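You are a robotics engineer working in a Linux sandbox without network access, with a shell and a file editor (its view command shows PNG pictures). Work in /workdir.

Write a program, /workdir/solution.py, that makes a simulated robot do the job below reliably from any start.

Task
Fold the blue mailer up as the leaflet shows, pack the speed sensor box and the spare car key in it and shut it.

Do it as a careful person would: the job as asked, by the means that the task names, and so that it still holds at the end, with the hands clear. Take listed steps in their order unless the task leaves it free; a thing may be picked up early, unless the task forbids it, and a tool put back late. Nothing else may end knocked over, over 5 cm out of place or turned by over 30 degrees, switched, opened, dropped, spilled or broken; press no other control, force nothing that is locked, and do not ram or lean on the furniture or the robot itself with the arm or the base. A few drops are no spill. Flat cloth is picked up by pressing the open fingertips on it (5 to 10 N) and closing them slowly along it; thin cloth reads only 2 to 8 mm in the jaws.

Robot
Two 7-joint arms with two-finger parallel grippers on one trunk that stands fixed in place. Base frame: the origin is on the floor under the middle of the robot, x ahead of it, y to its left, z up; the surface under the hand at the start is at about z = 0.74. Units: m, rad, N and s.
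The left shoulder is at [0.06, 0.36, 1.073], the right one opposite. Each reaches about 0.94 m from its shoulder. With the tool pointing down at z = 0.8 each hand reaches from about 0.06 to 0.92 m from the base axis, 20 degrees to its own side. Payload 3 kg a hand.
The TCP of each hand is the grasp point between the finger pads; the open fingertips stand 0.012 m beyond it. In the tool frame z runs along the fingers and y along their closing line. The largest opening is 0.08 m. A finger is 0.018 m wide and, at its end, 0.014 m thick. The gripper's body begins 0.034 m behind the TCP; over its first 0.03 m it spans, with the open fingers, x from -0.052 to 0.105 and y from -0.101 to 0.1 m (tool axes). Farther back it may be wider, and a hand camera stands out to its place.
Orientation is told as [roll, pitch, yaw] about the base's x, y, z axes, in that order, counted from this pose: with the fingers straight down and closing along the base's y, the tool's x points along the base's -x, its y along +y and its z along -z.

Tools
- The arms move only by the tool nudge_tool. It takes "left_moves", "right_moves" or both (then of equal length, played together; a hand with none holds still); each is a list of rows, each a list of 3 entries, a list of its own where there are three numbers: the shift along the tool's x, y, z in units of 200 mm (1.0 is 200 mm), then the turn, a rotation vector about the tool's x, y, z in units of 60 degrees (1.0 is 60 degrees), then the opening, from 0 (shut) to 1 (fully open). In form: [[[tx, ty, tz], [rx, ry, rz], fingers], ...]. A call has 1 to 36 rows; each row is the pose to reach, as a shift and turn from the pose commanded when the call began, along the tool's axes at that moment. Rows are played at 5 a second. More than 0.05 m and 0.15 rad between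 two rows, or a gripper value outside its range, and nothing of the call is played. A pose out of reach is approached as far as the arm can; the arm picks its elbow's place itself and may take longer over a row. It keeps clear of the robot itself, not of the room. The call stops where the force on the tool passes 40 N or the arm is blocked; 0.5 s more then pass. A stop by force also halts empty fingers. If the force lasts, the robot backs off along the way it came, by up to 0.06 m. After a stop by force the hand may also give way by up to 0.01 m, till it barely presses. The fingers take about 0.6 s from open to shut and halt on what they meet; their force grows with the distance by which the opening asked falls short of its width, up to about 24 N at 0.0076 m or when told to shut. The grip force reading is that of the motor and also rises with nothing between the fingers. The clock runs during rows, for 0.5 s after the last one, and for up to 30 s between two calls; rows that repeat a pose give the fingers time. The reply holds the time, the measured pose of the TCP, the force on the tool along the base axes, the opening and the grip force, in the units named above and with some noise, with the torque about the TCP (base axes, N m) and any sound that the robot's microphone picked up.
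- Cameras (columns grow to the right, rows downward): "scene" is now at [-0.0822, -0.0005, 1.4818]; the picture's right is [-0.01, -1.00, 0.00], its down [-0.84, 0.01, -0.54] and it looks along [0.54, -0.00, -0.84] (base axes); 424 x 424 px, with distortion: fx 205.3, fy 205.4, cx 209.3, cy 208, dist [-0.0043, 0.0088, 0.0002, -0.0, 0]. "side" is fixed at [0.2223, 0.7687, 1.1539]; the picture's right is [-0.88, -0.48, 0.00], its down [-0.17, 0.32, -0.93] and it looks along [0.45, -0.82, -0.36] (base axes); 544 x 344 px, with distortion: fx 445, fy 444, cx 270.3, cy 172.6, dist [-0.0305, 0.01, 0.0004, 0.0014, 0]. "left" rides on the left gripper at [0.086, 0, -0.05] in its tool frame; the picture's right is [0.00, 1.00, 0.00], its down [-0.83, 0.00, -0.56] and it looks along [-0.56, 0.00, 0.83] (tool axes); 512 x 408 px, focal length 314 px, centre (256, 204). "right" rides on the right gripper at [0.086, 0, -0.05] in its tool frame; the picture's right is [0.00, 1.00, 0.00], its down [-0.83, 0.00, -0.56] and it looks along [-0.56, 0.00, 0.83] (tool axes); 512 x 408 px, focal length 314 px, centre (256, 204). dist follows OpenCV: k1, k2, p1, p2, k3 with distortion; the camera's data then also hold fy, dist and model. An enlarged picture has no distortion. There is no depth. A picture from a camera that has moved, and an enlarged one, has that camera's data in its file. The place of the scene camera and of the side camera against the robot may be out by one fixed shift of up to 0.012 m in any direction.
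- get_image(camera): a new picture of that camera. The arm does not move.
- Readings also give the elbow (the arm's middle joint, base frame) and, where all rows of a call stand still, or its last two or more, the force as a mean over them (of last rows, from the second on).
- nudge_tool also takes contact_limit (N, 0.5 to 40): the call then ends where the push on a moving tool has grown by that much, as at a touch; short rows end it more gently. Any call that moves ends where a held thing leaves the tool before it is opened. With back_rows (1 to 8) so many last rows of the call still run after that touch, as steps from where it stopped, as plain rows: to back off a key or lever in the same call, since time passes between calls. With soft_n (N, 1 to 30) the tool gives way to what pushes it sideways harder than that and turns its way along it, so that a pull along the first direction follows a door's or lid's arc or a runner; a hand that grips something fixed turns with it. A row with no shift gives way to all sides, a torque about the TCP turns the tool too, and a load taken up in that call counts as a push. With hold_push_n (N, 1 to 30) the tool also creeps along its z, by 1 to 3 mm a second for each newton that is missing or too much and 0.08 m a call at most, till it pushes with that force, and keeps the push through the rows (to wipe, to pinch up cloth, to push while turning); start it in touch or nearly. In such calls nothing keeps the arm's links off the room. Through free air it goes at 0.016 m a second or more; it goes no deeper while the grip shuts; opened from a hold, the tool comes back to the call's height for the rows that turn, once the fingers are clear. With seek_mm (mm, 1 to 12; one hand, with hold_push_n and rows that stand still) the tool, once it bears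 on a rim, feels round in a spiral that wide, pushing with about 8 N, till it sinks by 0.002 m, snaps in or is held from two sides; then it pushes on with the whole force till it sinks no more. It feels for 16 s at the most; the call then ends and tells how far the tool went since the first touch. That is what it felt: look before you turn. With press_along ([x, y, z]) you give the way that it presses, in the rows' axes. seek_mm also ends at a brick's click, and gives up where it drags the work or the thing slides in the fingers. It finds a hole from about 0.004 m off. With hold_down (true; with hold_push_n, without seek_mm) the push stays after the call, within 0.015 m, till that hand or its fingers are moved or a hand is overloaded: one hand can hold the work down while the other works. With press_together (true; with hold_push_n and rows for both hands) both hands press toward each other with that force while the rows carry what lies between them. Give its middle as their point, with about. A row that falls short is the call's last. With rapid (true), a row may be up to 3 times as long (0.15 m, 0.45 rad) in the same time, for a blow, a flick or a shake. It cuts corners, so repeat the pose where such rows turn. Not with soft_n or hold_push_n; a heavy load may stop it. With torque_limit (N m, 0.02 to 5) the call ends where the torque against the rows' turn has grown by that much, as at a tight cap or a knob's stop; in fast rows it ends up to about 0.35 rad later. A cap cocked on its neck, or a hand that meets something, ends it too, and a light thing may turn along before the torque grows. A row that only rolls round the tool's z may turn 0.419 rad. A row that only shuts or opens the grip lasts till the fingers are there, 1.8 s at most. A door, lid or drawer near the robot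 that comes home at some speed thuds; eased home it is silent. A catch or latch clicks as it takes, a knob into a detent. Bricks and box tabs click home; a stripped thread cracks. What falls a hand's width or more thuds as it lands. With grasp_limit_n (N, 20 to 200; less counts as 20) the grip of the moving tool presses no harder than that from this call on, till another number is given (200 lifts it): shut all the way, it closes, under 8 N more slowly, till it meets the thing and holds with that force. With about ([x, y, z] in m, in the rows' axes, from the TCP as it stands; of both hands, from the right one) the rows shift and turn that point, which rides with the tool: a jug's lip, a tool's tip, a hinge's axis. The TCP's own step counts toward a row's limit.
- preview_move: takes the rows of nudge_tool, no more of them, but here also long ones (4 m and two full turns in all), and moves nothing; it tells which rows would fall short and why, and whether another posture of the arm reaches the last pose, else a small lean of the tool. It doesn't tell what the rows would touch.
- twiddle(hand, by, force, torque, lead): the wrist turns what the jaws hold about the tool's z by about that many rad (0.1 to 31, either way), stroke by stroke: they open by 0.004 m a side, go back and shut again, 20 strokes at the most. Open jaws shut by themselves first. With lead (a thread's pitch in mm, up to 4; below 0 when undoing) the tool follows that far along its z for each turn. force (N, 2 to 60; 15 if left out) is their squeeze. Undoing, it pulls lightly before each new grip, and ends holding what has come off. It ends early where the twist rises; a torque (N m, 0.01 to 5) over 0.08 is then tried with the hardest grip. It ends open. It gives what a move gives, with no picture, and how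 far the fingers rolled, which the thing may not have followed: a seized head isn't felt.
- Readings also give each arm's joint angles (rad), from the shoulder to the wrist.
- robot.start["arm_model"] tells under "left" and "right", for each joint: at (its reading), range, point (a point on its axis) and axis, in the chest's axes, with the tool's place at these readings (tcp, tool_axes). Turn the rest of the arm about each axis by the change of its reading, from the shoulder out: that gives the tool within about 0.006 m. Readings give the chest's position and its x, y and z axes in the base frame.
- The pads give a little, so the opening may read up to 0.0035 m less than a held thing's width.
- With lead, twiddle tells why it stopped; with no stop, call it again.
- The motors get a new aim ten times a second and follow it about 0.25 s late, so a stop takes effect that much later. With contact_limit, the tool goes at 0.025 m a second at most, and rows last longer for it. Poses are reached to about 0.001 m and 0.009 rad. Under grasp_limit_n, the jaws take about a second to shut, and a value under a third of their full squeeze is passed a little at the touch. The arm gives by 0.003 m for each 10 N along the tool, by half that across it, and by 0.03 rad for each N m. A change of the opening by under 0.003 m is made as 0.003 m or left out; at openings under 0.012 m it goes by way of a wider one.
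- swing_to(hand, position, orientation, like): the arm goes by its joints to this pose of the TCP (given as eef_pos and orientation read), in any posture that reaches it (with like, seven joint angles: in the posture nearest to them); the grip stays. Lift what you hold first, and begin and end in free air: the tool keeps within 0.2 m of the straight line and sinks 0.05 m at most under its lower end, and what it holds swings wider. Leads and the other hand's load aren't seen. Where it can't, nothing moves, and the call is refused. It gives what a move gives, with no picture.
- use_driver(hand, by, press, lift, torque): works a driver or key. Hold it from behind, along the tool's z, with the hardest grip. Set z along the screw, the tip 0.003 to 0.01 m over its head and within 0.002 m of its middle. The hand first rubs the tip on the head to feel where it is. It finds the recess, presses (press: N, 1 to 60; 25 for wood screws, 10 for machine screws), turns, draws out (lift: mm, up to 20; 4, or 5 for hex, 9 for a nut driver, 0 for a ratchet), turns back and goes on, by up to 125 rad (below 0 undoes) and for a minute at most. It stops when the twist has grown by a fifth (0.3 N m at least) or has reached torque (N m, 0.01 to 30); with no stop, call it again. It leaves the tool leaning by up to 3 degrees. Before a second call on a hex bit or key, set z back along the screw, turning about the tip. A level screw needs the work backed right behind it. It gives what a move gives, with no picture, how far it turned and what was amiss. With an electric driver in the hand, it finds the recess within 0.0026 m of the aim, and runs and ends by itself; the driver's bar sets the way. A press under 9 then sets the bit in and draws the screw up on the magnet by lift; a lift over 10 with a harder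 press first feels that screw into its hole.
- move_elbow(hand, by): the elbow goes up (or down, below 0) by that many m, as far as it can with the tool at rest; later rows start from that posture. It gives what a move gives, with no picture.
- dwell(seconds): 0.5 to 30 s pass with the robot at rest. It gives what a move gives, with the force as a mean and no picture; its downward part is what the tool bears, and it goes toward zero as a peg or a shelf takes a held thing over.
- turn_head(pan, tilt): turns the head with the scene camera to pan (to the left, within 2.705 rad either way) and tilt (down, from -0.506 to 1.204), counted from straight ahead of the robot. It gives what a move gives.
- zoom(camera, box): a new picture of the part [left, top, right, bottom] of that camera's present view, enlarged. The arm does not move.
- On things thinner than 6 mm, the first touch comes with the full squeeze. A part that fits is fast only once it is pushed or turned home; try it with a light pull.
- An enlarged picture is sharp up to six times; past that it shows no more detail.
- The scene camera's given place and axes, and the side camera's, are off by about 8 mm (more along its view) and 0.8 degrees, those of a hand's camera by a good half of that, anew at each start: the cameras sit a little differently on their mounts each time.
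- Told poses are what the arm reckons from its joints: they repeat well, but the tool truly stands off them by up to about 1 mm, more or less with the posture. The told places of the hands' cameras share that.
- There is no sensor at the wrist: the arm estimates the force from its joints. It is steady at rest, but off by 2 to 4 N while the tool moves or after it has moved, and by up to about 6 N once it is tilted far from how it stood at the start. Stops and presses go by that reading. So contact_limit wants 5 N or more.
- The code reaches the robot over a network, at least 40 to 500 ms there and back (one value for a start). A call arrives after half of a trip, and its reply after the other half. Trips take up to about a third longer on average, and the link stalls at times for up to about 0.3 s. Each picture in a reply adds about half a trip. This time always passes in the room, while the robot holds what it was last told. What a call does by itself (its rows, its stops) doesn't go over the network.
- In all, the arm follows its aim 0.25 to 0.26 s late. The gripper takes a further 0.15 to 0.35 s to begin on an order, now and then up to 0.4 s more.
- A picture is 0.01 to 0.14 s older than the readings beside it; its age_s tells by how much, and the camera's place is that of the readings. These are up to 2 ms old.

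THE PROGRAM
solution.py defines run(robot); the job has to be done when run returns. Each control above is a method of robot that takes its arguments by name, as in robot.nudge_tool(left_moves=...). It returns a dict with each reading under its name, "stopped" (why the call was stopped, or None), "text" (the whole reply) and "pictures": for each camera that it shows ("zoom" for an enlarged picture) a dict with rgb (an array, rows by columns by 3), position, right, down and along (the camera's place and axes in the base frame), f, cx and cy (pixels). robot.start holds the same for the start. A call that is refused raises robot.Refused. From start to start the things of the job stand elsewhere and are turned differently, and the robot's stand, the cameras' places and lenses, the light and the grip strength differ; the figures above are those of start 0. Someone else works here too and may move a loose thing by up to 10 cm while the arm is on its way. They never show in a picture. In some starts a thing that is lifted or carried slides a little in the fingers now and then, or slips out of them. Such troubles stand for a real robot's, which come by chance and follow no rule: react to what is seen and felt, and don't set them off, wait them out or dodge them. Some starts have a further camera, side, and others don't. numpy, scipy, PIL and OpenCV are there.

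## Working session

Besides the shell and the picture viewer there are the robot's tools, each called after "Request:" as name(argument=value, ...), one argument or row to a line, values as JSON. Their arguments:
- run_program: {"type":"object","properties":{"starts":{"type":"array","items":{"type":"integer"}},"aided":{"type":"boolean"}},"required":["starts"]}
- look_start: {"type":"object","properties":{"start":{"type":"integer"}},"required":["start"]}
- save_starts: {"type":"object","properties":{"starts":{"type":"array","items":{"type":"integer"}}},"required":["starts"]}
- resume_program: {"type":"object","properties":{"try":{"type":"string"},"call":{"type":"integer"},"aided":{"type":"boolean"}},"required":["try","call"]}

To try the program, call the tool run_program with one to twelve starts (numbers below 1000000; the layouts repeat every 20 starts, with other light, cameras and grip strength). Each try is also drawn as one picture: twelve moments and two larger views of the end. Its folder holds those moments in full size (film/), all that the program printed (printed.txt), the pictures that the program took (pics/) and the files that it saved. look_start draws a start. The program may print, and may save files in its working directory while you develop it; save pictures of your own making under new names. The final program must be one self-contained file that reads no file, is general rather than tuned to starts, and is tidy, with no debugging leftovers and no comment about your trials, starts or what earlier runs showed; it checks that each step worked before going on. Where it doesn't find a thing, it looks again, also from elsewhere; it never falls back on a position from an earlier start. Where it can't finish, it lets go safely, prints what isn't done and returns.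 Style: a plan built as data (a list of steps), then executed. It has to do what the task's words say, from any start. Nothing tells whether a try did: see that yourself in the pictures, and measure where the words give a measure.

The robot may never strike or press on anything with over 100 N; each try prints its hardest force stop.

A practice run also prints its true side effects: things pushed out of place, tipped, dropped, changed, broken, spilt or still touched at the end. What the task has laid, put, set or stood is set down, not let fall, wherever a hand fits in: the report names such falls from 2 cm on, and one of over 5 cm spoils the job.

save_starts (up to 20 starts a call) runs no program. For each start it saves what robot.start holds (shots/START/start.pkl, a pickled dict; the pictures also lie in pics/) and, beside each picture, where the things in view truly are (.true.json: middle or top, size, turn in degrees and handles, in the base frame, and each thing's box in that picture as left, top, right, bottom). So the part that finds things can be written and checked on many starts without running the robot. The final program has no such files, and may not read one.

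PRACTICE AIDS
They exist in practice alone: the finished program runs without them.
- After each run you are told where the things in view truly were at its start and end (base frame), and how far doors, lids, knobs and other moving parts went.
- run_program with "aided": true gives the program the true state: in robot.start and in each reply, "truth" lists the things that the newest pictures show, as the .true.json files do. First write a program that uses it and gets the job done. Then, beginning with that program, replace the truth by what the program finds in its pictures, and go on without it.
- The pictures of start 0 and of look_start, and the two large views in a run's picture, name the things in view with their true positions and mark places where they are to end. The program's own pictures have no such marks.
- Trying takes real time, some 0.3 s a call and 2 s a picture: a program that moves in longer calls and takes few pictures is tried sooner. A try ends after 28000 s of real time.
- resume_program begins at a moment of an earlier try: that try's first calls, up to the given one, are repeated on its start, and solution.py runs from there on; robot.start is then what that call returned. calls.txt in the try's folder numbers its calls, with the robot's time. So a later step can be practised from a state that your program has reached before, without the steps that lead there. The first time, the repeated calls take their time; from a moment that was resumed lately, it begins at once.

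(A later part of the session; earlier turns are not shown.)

View /workdir/pics/g.png

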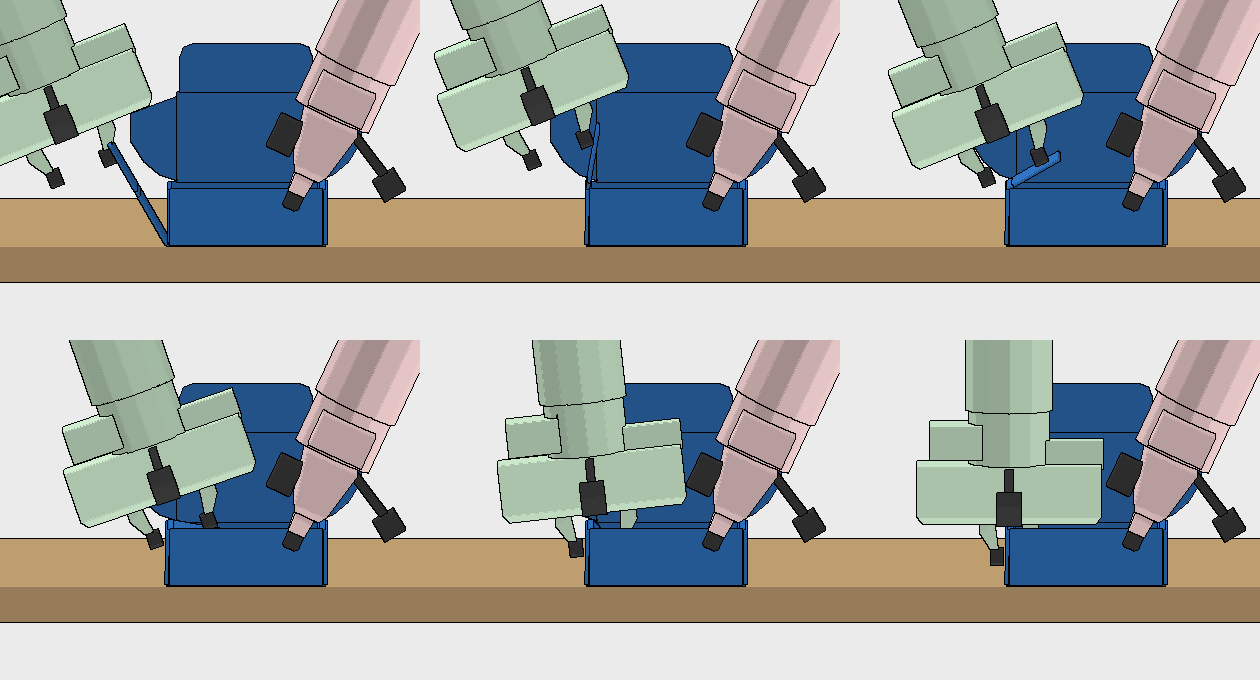

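```bash
cd /workdir; ls; ls dev src runs | head -120
```

```text
dev
pics
runs
shots
solution.py
src
start0
dev:
chk.py
e1.py
e2.py
e3.py
e4.py
geo.py
harness.py
lib0.py
mk.py
mont.py
ortho_all.py
x1.py
x2.py

runs:
002_start17
003_start17
004_start17
005_start17
006_start17
007_start17
008_start17
009_start17
010_start17
011_start17
012_start17
013_start17
014_start17
015_start17
016_start17
017_start17
018_start17
019_start17
020_start17
021_start18
021_start3
021_start37
021_start6
022_start17
023_start17
024_start17
025_start17
026_start17
027_start17
028_start17

src:
core.py
model.py
steps.py
```

```bash
cd /workdir; cat src/core.py; cat src/model.py; cat src/steps.py
```

```text
import cv2
import numpy as np
from scipy.optimize import least_squares
from scipy.spatial.transform import Rotation

# Lengths are in mm and angles in degrees; heights count from the table top.
TABLE = np.array([0.0, 0.0, 740.0])
TIP = np.array([0.0, 0.0, 12.5])          # fingertips, in the tool frame
DOWN = np.diag([-1.0, 1.0, -1.0])         # tool axes with the fingers straight down
X, Y, Z = np.eye(3)
HAND = {1: "left", -1: "right"}
STIFFNESS = 3.0                           # N per mm along the tool


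class Trouble(Exception):
    """A step did not go as planned."""


def vec(*values):
    return np.array(values, float)


def turn(axis, degrees):
    return Rotation.from_rotvec(np.radians(degrees) * np.asarray(axis, float)).as_matrix()


def sin(degrees):
    return np.sin(np.radians(degrees))


def cos(degrees):
    return np.cos(np.radians(degrees))


def wrap(degrees, period=360.0):
    return (degrees + period / 2) % period - period / 2


def span(first, last, step):
    return np.linspace(first, last, int(np.ceil(abs(last - first) / step)) + 1)


# ---------------------------------------------------------------- hand poses
# A pose is [x, y, z, lean x, lean y, yaw, opening]: the point between the
# fingertips, the way the wrist leans, the turn about the tool and the jaw gap.

def axes(p):
    return turn((-p[4], p[3], 0), 1) @ turn(Z, p[5]) @ DOWN


def pose(x, y, z, lean=(0, 0), yaw=0, gap=0, point=(0, 0, 0)):
    """The pose that puts a point of the hand (tool axes, from the tips) at x, y, z."""
    p = vec(x, y, z, *lean, yaw, gap)
    p[:3] -= axes(p) @ vec(*point)
    return p


def shifted(p, x=0, y=0, z=0, back=0, gap=None):
    q = p + vec(x, y, z, 0, 0, 0, 0)
    q[:3] -= back * axes(p)[:, 2]
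    q[6] = p[6] if gap is None else gap
    return q


def placed(site, p, side=1):
    """A pose given in the frame at site (x, y, heading), mirrored for side -1."""
    p = p * vec(1, side, 1, 1, side, side, 1)
    spin = turn(Z, site[2])[:2, :2]
    return vec(*(site[:2] + spin @ p[:2]), p[2], *(spin @ p[3:5]), p[5] + site[2], p[6])


class Rig:
    """Both arms, driven through poses; hands are named by their side, 1 or -1."""

    def __init__(self, robot):
        self.robot = robot
        self.reading = robot.start
        self.aim = {side: self.measured(side, 0) for side in HAND}

    def tool(self, side):
        """Measured axes and TCP of a hand."""
        name = HAND[side]
        spin = Rotation.from_euler("xyz", self.reading[name + "_orientation"]).as_matrix()
        return spin @ DOWN, 1000 * vec(*self.reading[name + "_eef_pos"]) - TABLE

    def measured(self, side, near_yaw):
        frame, tcp = self.tool(side)
        up = -frame[:, 2]
        lean = up[:2] / max(np.hypot(*up[:2]), 1e-9) * np.degrees(np.arccos(np.clip(up[2], -1, 1)))
        level = turn((lean[1], -lean[0], 0), 1) @ frame @ DOWN
        yaw = near_yaw + wrap(np.degrees(np.arctan2(level[1, 0], level[0, 0])) - near_yaw)
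        return vec(*(tcp + frame @ TIP), *lean, yaw, self.gap(side))

    def gap(self, side):
        return 1000 * self.reading[HAND[side] + "_opening"]

    def force(self, side):
        name = HAND[side]
        return vec(*self.reading.get(name + "_mean force", self.reading[name + "_contact_force"]))

    def lag(self, side):
        """How far the hand stands from its aim."""
        return self.measured(side, self.aim[side][5])[:3] - self.aim[side][:3]

    def rows(self, side, poses, speed):
        rows, last = [], self.aim[side]
        for p in poses:
            shift = np.linalg.norm(shifted(p, back=TIP[2])[:3] - shifted(last, back=TIP[2])[:3])
            swing = np.linalg.norm(p[3:5] - last[3:5]) + abs(p[5] - last[5])
            count = max(1, int(np.ceil(max(shift / (speed / 5), swing / 8.2) - 1e-6)))
            rows += [last + (p - last) * (i + 1) / count for i in range(count)]
            last = p
        return rows

    def play(self, paths, **options):
        """Plays rows for one or both hands; tells whether they ran to their end."""
        length = max(map(len, paths.values()))
        paths = {side: rows + rows[-1:] * (length - len(rows)) for side, rows in paths.items()}
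        while length:
            count = min(length, 36)
            while any(abs(rows[count - 1][3:6] - self.aim[side][3:6]).sum() > 170 for side, rows in paths.items()):
                count -= 1
            moves = {}
            for side, rows in paths.items():
                start, frame = shifted(self.aim[side], back=TIP[2])[:3], axes(self.aim[side])
                moves[HAND[side] + "_moves"] = [
                    [((shifted(p, back=TIP[2])[:3] - start) @ frame / 200).tolist(),
                     (Rotation.from_matrix(frame.T @ axes(p)).as_rotvec(degrees=True) / 60).tolist(),
                     float(np.clip(p[6] / 80, 0, 1))] for p in rows[:count]]
            self.reading = self.robot.nudge_tool(**moves, **options)
            for side, rows in paths.items():
                self.aim[side] = rows[count - 1].copy()
            if self.reading["stopped"]:
                for side in paths:
                    self.aim[side][:6] = self.measured(side, self.aim[side][5])[:6]
                if "contact_limit" in options:
                    return False
                raise Trouble("the arm was stopped: " + self.reading["stopped"])
            if "out of reach" in self.reading["text"]:
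                for side in paths:
                    self.aim[side][:6] = self.measured(side, self.aim[side][5])[:6]
                raise Trouble(next(line for line in self.reading["text"].splitlines() if "out of reach" in line))
            paths = {side: rows[count:] for side, rows in paths.items()}
            length -= count
        return True

    def move(self, side, *legs, **options):
        """Moves through legs: poses, each with the last speed (mm/s) named before it."""
        return self.play({side: self.route(side, legs)}, **options)

    def move_both(self, legs):
        self.play({side: self.route(side, own) for side, own in legs.items()})

    def route(self, side, legs):
        rows, start, speed = [], self.aim[side], 220
        for leg in legs:
            if np.isscalar(leg):
                speed = leg
            else:
                rows += self.rows(side, [leg], speed)
                self.aim[side] = leg
        self.aim[side] = start
        return rows

    def wait(self, seconds):
        self.reading = self.robot.dwell(seconds=seconds)


# ---------------------------------------------------------------- the mailer
# Its frame lies in the middle of the floor panel: u toward the lid, v to the left.
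CARD = 3.0
HALF_DEPTH = 51.5


def rect(u0, u1, v0, v1):
    return [(u0, v0), (u1, v0), (u1, v1), (u0, v1)]


def mailer_panels():
    """For each panel of the flat blank: its parent, a point and the axis of its crease, its outline."""
    panels = {
        "floor": (None, None, None, rect(-51.5, 51.5, -88.2, 88.2)),
        "front": ("floor", (-51.5, 0), Y, rect(-113, -51.5, -84.7, 84.7)),
        "back": ("floor", (51.5, 0), -Y, rect(51.5, 112, -84.7, 84.7)),
        "lid": ("back", (112, 0), -Y, rect(112, 212, -77, 77)),
        "flap": ("lid", (212, 0), -Y, [(212, -73), (252, -73), (262, -69), (266, -59),
                                       (266, 59), (262, 69), (252, 73), (212, 73)]),
    }
    ear = [(54, 84.7), (110.5, 84.7), (110.5, 107), (94.5, 131), (54, 131)]
    wing = [(114, 77), (120, 95), (135, 113), (158, 128), (188, 128), (207, 77)]
    for side, name in HAND.items():
        for part, parent, crease, outline in (
                ("front ear", "front", 84.7, [(-u, v) for u, v in ear]),
                ("back ear", "back", 84.7, ear),
                ("wing", "lid", 77, wing),
                ("outer", "floor", 88.2, rect(-52, 52, 88.2, 149.5)),
                ("top", name + " outer", 149.5, rect(-48, 48, 149.5, 156)),
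                ("inner", name + " top", 156, rect(-47, 47, 156, 215.5))):
            panels[f"{name} {part}"] = (parent, (0, side * crease), side * X, [(u, side * v) for u, v in outline])
    return panels


PANELS = mailer_panels()


def panel_frames(folds):
    """Rotation and shift that take each panel from the flat blank to its folded place."""
    frames = {}
    for name, (parent, point, axis, _) in PANELS.items():
        if parent is None:
            frames[name] = np.eye(3), np.zeros(3)
            continue
        spin, pivot = turn(axis, folds.get(name, 0)), vec(*point, CARD / 2)
        outer_spin, outer_shift = frames[parent]
        frames[name] = outer_spin @ spin, outer_shift + outer_spin @ (pivot - spin @ pivot)
    return frames


def touching(point, normal, lean=(0, 0), yaw=0, gap=0, finger=0):
    """The pose in which a fingertip (finger 1 or -1; 0 for both) touches a face at point."""
    way = axes(pose(0, 0, 0, lean, yaw)).T @ normal
    half_width = 7 if finger else 14 + gap / 2
    depth = 6 * abs(way[0]) + 3 * np.hypot(way[0], way[2]) + half_width * abs(way[1]) + 12 * max(way[2], 0)
    return pose(*(point + depth * normal), lean, yaw, gap, point=(0, finger * (gap / 2 + 7), -3))


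def behind(folds, panel, u, v, **hand):
    """The pose in which a fingertip touches the outer face of a panel at u, v of the flat blank."""
    spin, shift = panel_frames(folds)[panel]
    return touching(spin @ vec(u, v, 0) + shift, -spin[:, 2], **hand)


def blend(first, last, share):
    share = np.clip(share, 0, 1)
    return vec(*first) * (1 - share) + vec(*last) * share


class Job:
    def __init__(self, robot):
        self.rig = Rig(robot)
        self.site = None
        self.folds = {}

    def look(self):
        self.rig.robot.get_image(camera="scene")
        self.site = true_site()
        self.folds = {LONG[k]: v for k, v in true_angles().items()}

    def own(self, side, legs):
        """Legs written for the left side of the mailer, for either side of it as it lies."""
        return [leg if np.isscalar(leg) else placed(self.site, leg, side) for leg in legs]

    def work(self, side, *legs, **options):
        return self.rig.move(side, *self.own(side, legs), **options)

    def help(self, side, *legs, **options):
        return self.rig.move(-side, *self.own(side, legs), **options)

    def both(self, side, work, help):
        self.rig.move_both({side: self.own(side, work), -side: self.own(side, help)})

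    def hold(self, side, p, force):
        """The helping hand comes down on the card at pose p and leans on it."""
        self.help(side, shifted(p, z=25), 60, shifted(p, z=4), 7.5, shifted(p, z=-force / STIFFNESS))

    def release(self, hand, height=40):
        p = self.rig.aim[hand]
        self.rig.move(hand, 40, shifted(p, z=12), 220, shifted(p, z=height))

    def raise_back(self):
        edge = self.edge - self.site[0]
        def fork(u, v, z):
            return pose(u, v, z, lean=(0, 50), gap=80, point=(0, 40, 0))
        def under(angle, r=187):
            off = 11 + 3 * cos(angle)
            return fork(HALF_DEPTH + r * cos(angle) + off * sin(angle), 56 - min(angle, 90) / 10, 1.5 + r * sin(angle) - off * cos(angle))
        tip = pose(-103, -40, 10, lean=(-10, 0))
        self.both(1, [fork(238, 130, 70), fork(238, 100, 25)], [shifted(tip, z=30), 60, tip])
        self.help(1, 15, shifted(tip, z=-8.5 - (edge + 103) * 0.19))
        self.work(1, 80, fork(238, 58, 25), fork(238, 56, 32))
        hold = touching(vec(-10, 0, CARD), Z, lean=(-25, 0), gap=80)
        self.help(1, 30, tip, 220, shifted(tip, z=40), shifted(hold, z=45))
        self.hold(1, hold, 18)
        self.work(1, 120, *map(under, span(14, 105, 8)))
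        tell(self, 'back up', 1)
        self.work(1, 160, *map(under, span(105, 38, 10)), 220, shifted(under(38), y=100))
        self.release(-1, 50)

    def fold_front(self):
        def under(angle, r=48):
            return pose(-HALF_DEPTH - r * cos(angle) - 3 * sin(angle), 55, 1.5 + r * sin(angle) - 3 * cos(angle),
                        lean=(-35, 0), gap=80, point=(-8, -47, -1))
        hold = touching(vec(5, -40, CARD), Z, lean=(12, 0), gap=70)
        self.both(1, [pose(0, 220, 140, gap=80), pose(-70, 170, 100, lean=(-15, 0), gap=80)], [shifted(hold, z=40)])
        self.hold(1, hold, 26)
        self.work(1, shifted(under(-12), x=-35, z=50), 100, shifted(under(-12), x=-30), under(-12),
                  50, *map(under, span(-12, 139, 8)))
        tell(self, 'front', 1)
        self.rig.wait(5)
        tell(self, 'front held', 1)
        self.work(1, 90, *map(under, span(139, 60, 10)), 220, shifted(under(60), x=-15, z=40), pose(-70, 180, 130, gap=80))
        self.release(-1, 75)

    def hold_strip(self, side):
        hold = touching(vec(0, -175, CARD), Z, lean=(0, -15), yaw=90, gap=70)
        self.help(side, shifted(hold, z=100))
        self.hold(side, hold, 25)

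    def fold_back(self):
        def over(angle, r=195):
            return pose(HALF_DEPTH + r * cos(angle) + 10 * sin(angle), 45, 1.5 + r * sin(angle) - 2 * cos(angle))
        self.help(1, pose(-10, -160, 90, gap=70))
        self.hold_strip(1)
        rest = self.folds["back"]
        start = over(rest - 12)
        self.work(1, pose(0, 150, 240), pose(start[0], 55, 235), start, 120, *map(over, span(rest - 12, 141, 8)))
        tell(self, 'back', 1)
        self.rig.wait(5)
        tell(self, 'back held', 1)
        self.work(1, 160, *map(over, span(141, 70, 10)), 220, shifted(over(70), z=55), pose(60, 200, 240))

    def fold_ears(self, side):
        def front(angle):
            return behind({**self.folds, "left front ear": angle}, "left front ear", -75.5, 118.7, lean=(0, 20))
        def back(angle):
            lx, ly, yaw, u = blend((15, 39, 65, 87.5), (18, 75, 104, 89.5), (angle - 20) / 90)
            return behind({**self.folds, "left back ear": angle}, "left back ear", u, 118.7, lean=(lx, ly), yaw=yaw, gap=80, finger=-1)
        self.work(side, shifted(front(-20), y=40, z=70), shifted(front(-20), z=45), front(-20), 60, *map(front, span(-20, 130, 10)))
        tell(self, 'front ear', side)
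        self.rig.wait(3)
        self.work(side, 100, *map(front, span(130, 50, 15)), 220, shifted(front(50), y=40, z=40),
                  shifted(back(-25), y=50, z=20), 120, back(-25), 60, *map(back, span(-25, 130, 10)))
        tell(self, 'back ear', side)
        self.rig.wait(3)
        self.work(side, 100, *map(back, span(130, 55, 15)), 220, shifted(back(55), y=60, z=40))
```

```bash
cd /workdir; cat dev/harness.py dev/mk.py dev/chk.py dev/x2.py; cat /tmp/t1.py
```

```text
# ---------------- dev harness
import pickle
RESUME=None
TRUTH={}
class Spy:
    def __init__(s,r): s.r=r; s.Refused=r.Refused; s.start=r.start; s.clock=r.start.get('clock',0); s.n=NCALL; s.note(r.start)
    def note(s,r):
        s.clock=r.get('clock',s.clock); t=r.get('truth')
        if t:
            for x in (t['things'] if isinstance(t,dict) else t): TRUTH[x['name'].replace('blue mailer ','')]=x
    def __getattr__(s,n):
        def f(**k):
            r=getattr(s.r,n)(**k); s.n+=1; s.note(r); return r
        return f
NCALL=0
NAMES={'front':'front wall','back':'back wall','lid':'lid','flap':'tuck flap'}
for _s,_n in(('L','left'),('R','right')):
    for _k,_v in dict(fear='front ear',bear='back ear',wing='lid wing',outer='outer wall',top='wall top',inner='inner wall').items(): NAMES[_k+_s]=_n+' '+_v
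def true_angles(): return {k:TRUTH[v]['now'] for k,v in NAMES.items() if v in TRUTH}
def true_site():
    m=TRUTH['blue mailer']; return vec(1e3*m['centre'][0],1e3*m['centre'][1],wrap(m['yaw']+90))
def tell(job,tag,side=None):
    m=TRUTH['blue mailer']; r=job.rig
    s='%s t%.0f '%(tag,r.robot.clock)+' '.join('%s %.0f'%(k,v) for k,v in true_angles().items() if abs(v)>=1)+' | %.0f %.0f %.0f'%tuple(true_site())+(' z%.0f tilt%s'%(m['centre'][2]*1e3-741,m['tilt']) if m['tilt'] or m['centre'][2]>0.7425 else '')
    for h in ([side] if side else []): s+=' | lag %s F %s'%(np.round(r.lag(h),1),np.round(r.force(h)))
    print(s)
def snap(job,name,cam='side',at=(0,0,50),rad=170):
    c=job.rig.robot.get_image(camera=cam)['pictures'][cam]
    P=(placed(job.site,pose(*at))[:3]+TABLE)/1e3; d=P-c['position']; z=d@c['along']; u=vec(c['cx']+c['f']*(d@c['right'])/z,c['cy']+c['f']*(d@c['down'])/z)
    H,W=c['rgb'].shape[:2]; r=min(rad/1e3*c['f']/z,H/2); rx=r*W/H; x0=np.clip(u[0]-rx,0,W-2*rx); y0=np.clip(u[1]-r,0,H-2*r)
    p=job.rig.robot.zoom(camera=cam,box=[int(b) for b in(x0,y0,x0+2*rx,y0+2*r)])['pictures']['zoom']
    cv2.imwrite(name+'.png',p['rgb'][:,:,::-1])
def run(robot):
    robot=Spy(robot); job=Job(robot); log={}
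    if RESUME:
        st=pickle.loads(RESUME); job.rig.aim=st.pop('aim'); TRUTH.update({**st.pop('truth'),**TRUTH}); job.rig.reading={**st.pop('reading'),**{k:v for k,v in robot.start.items() if k!='pictures'}}; job.__dict__.update(st)
    def mark(name):
        log[name]=(robot.n,pickle.dumps(dict(aim=job.rig.aim,truth=TRUTH,reading={k:v for k,v in job.rig.reading.items() if k not in('pictures','truth','text','arm_model')},**{k:v for k,v in job.__dict__.items() if k not in('rig','eyes')})))
        pickle.dump(log,open('state.pkl','wb'))
    job_mark[0]=mark
    try: test(job)
    except (Trouble,robot.Refused) as e:
        print('HALT',str(e)[:200])
        for h in HAND: tell(job,'halt',h)
        snap(job,'halt_scene','scene')
        try: snap(job,'halt_side')
        except robot.Refused: pass
    mark('end'); print('marks',{k:v[0] for k,v in log.items()})
job_mark=[None]
def mark(name): job_mark[0](name)
LONG={'front':'front','back':'back','lid':'lid','flap':'flap'}
for _s,_n in(('L','left'),('R','right')):
    for _k,_v in dict(fear='front ear',bear='back ear',wing='wing',outer='outer',top='top',inner='inner').items(): LONG[_k+_s]=_n+' '+_v
def steps(job,*plan):
    for p in plan:
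        p=p if isinstance(p,tuple) else (p,); name=p[0]+''.join(map(str,p[1:])); mark(name)
        getattr(job,p[0])(*p[1:]); job.look(); tell(job,'== '+name)
"""mk.py exp.py [run mark]: builds solution.py = src parts + harness + experiment"""
import sys,pickle,glob,os
s=''.join(open('/workdir/src/%s.py'%n).read() for n in('core','model','vision','steps') if os.path.exists('/workdir/src/%s.py'%n))+open('/workdir/dev/harness.py').read()
if len(sys.argv)>2:
    d=glob.glob('/workdir/runs/%s*'%(sys.argv[2] if '_' in sys.argv[2] else '%03d_'%int(sys.argv[2])))[0]
    n,blob=pickle.load(open(d+'/state.pkl','rb'))[sys.argv[3]]; print('resume',os.path.basename(d),'call',n)
    s=s.replace('RESUME=None','RESUME=%r'%blob).replace('NCALL=0','NCALL=%d'%n)
open('/workdir/solution.py','w').write(s+open(sys.argv[1]).read())
import sys; sys.path[:0]=['/workdir/dev']
import geo, numpy as np
from geo import sheet
exec(open('/workdir/src/core.py').read()+open('/workdir/src/model.py').read())
SH={'front':'front','back':'back','lid':'lid','flap':'flap'}
for _s,_n in(('L','left'),('R','right')):
    for _k,_v in dict(fear='front ear',bear='back ear',wing='wing',outer='outer',top='top',inner='inner').items(): SH[_n+' '+_v]=_k+_s
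LG={v:k for k,v in SH.items()}
def F(**k): return {LG[a]:b for a,b in k.items()}
def S(f): return {SH[k]:v for k,v in f.items()}
def G(p): return (shifted(p,back=12.5)[:3],axes(p),p[6])
def hands(a=None,b=None): return {k:G(p) for k,p in(('a',a),('b',b)) if p is not None}
def sweep(seq,lim=15,tag=''): geo.sweep([(l,S(f),hands(*h)) for l,f,*h in seq],lim,tag)
def draw(f,a=None,b=None,**k): return geo.draw(S(f),hands(a,b),**k)
def gaps(f,a=None,b=None,lim=15): return geo.gaps(S(f),hands(a,b),lim)
import re
def test(job):
    rig=job.rig; job.look()
    def probe(a,b):
        p0=rig.aim[1]; Q=axes(p0); st=shifted(p0,back=12.5)[:3]
        rows=[[((shifted(p,back=12.5)[:3]-st)@Q/200).tolist(),(Rotation.from_matrix(Q.T@axes(p)).as_rotvec(degrees=True)/60).tolist(),1.0] for p in [a+(b-a)*i/35 for i in range(36)]]
        t=rig.robot.preview_move(left_moves=rows)['text']
        m=re.search(r'row (\d+)',t)
        if not hasattr(job,'said'): job.said=1; print(t[:500])
        if not m: return None
        i=int(m.group(1))-1; return int(round((a+(b-a)*i/35)[1]+100)),('arm' if 'other arm' in t else t[:80])
    for name,H in(('H yaw90',pose(500,-100,150,yaw=90)),('H yaw90 lean30',pose(500,-100,150,yaw=90,lean=(0,-30))),('H yaw0',pose(500,-100,150))):
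        rig.move_both({1:[pose(500,260,200)],-1:[H]})
        for wn,yaw,lean in(('yaw0',0,(0,0)),('yaw0 lean20',0,(0,20)),('yaw-90',-90,(0,0))):
            print(name,'| W',wn,[((dx,dz),probe(pose(500+dx,200,150+dz,lean,yaw),pose(500+dx,-80,150+dz,lean,yaw))) for dx,dz in((0,0),(50,0),(100,0),(0,100),(0,200))])
exec(open('/workdir/dev/chk.py').read())
def grip(angle,gap,depth=20,v=-40,out=25):
    R=turn(Y,angle-90)@turn(X,out); up=R@Z
    lean=up[:2]/np.hypot(*up[:2])*np.degrees(np.arccos(up[2]))
    level=turn((lean[1],-lean[0],0),1)@R; yaw=np.degrees(np.arctan2(level[1,0],level[0,0]))+90
    r=61.5-depth
    return pose(-51.5-r*cos(angle),v,1.5+r*sin(angle),lean,yaw,gap)
B=F(front=90,back=80,lid=1,fearL=90,bearL=90,fearR=90,bearR=90,outerR=90,topR=90,innerR=90)
def chain(t): return {**B,'left outer':min(t,91),'left top':np.clip(t-91,0,90),'left inner':np.clip(t-181,0,89)}
def roll(t):
    lean=np.interp(t,(181,250),(22,0)); k=dict(lean=(0,lean),finger=-1)
    p=behind(chain(max(t,181)),'left inner',-4,196,gap=0,**k)
    gap=(92-p[1])/cos(lean)
    return behind(chain(t),'left inner',-4,196,gap=gap,**k)
for v in(-30,-40,-48):
  H=grip(90,3,v=v)
  sweep([(t,chain(t),roll(t),H) for t in range(50,271,10)],15,'roll %d'%v)
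for t in range(50,271,20): print(t,np.round(roll(t)))
sheet([draw(chain(t),roll(t),H,az=180,el=5,c=(0,40,80)) for t in(60,100,150,190,230,270)])
```

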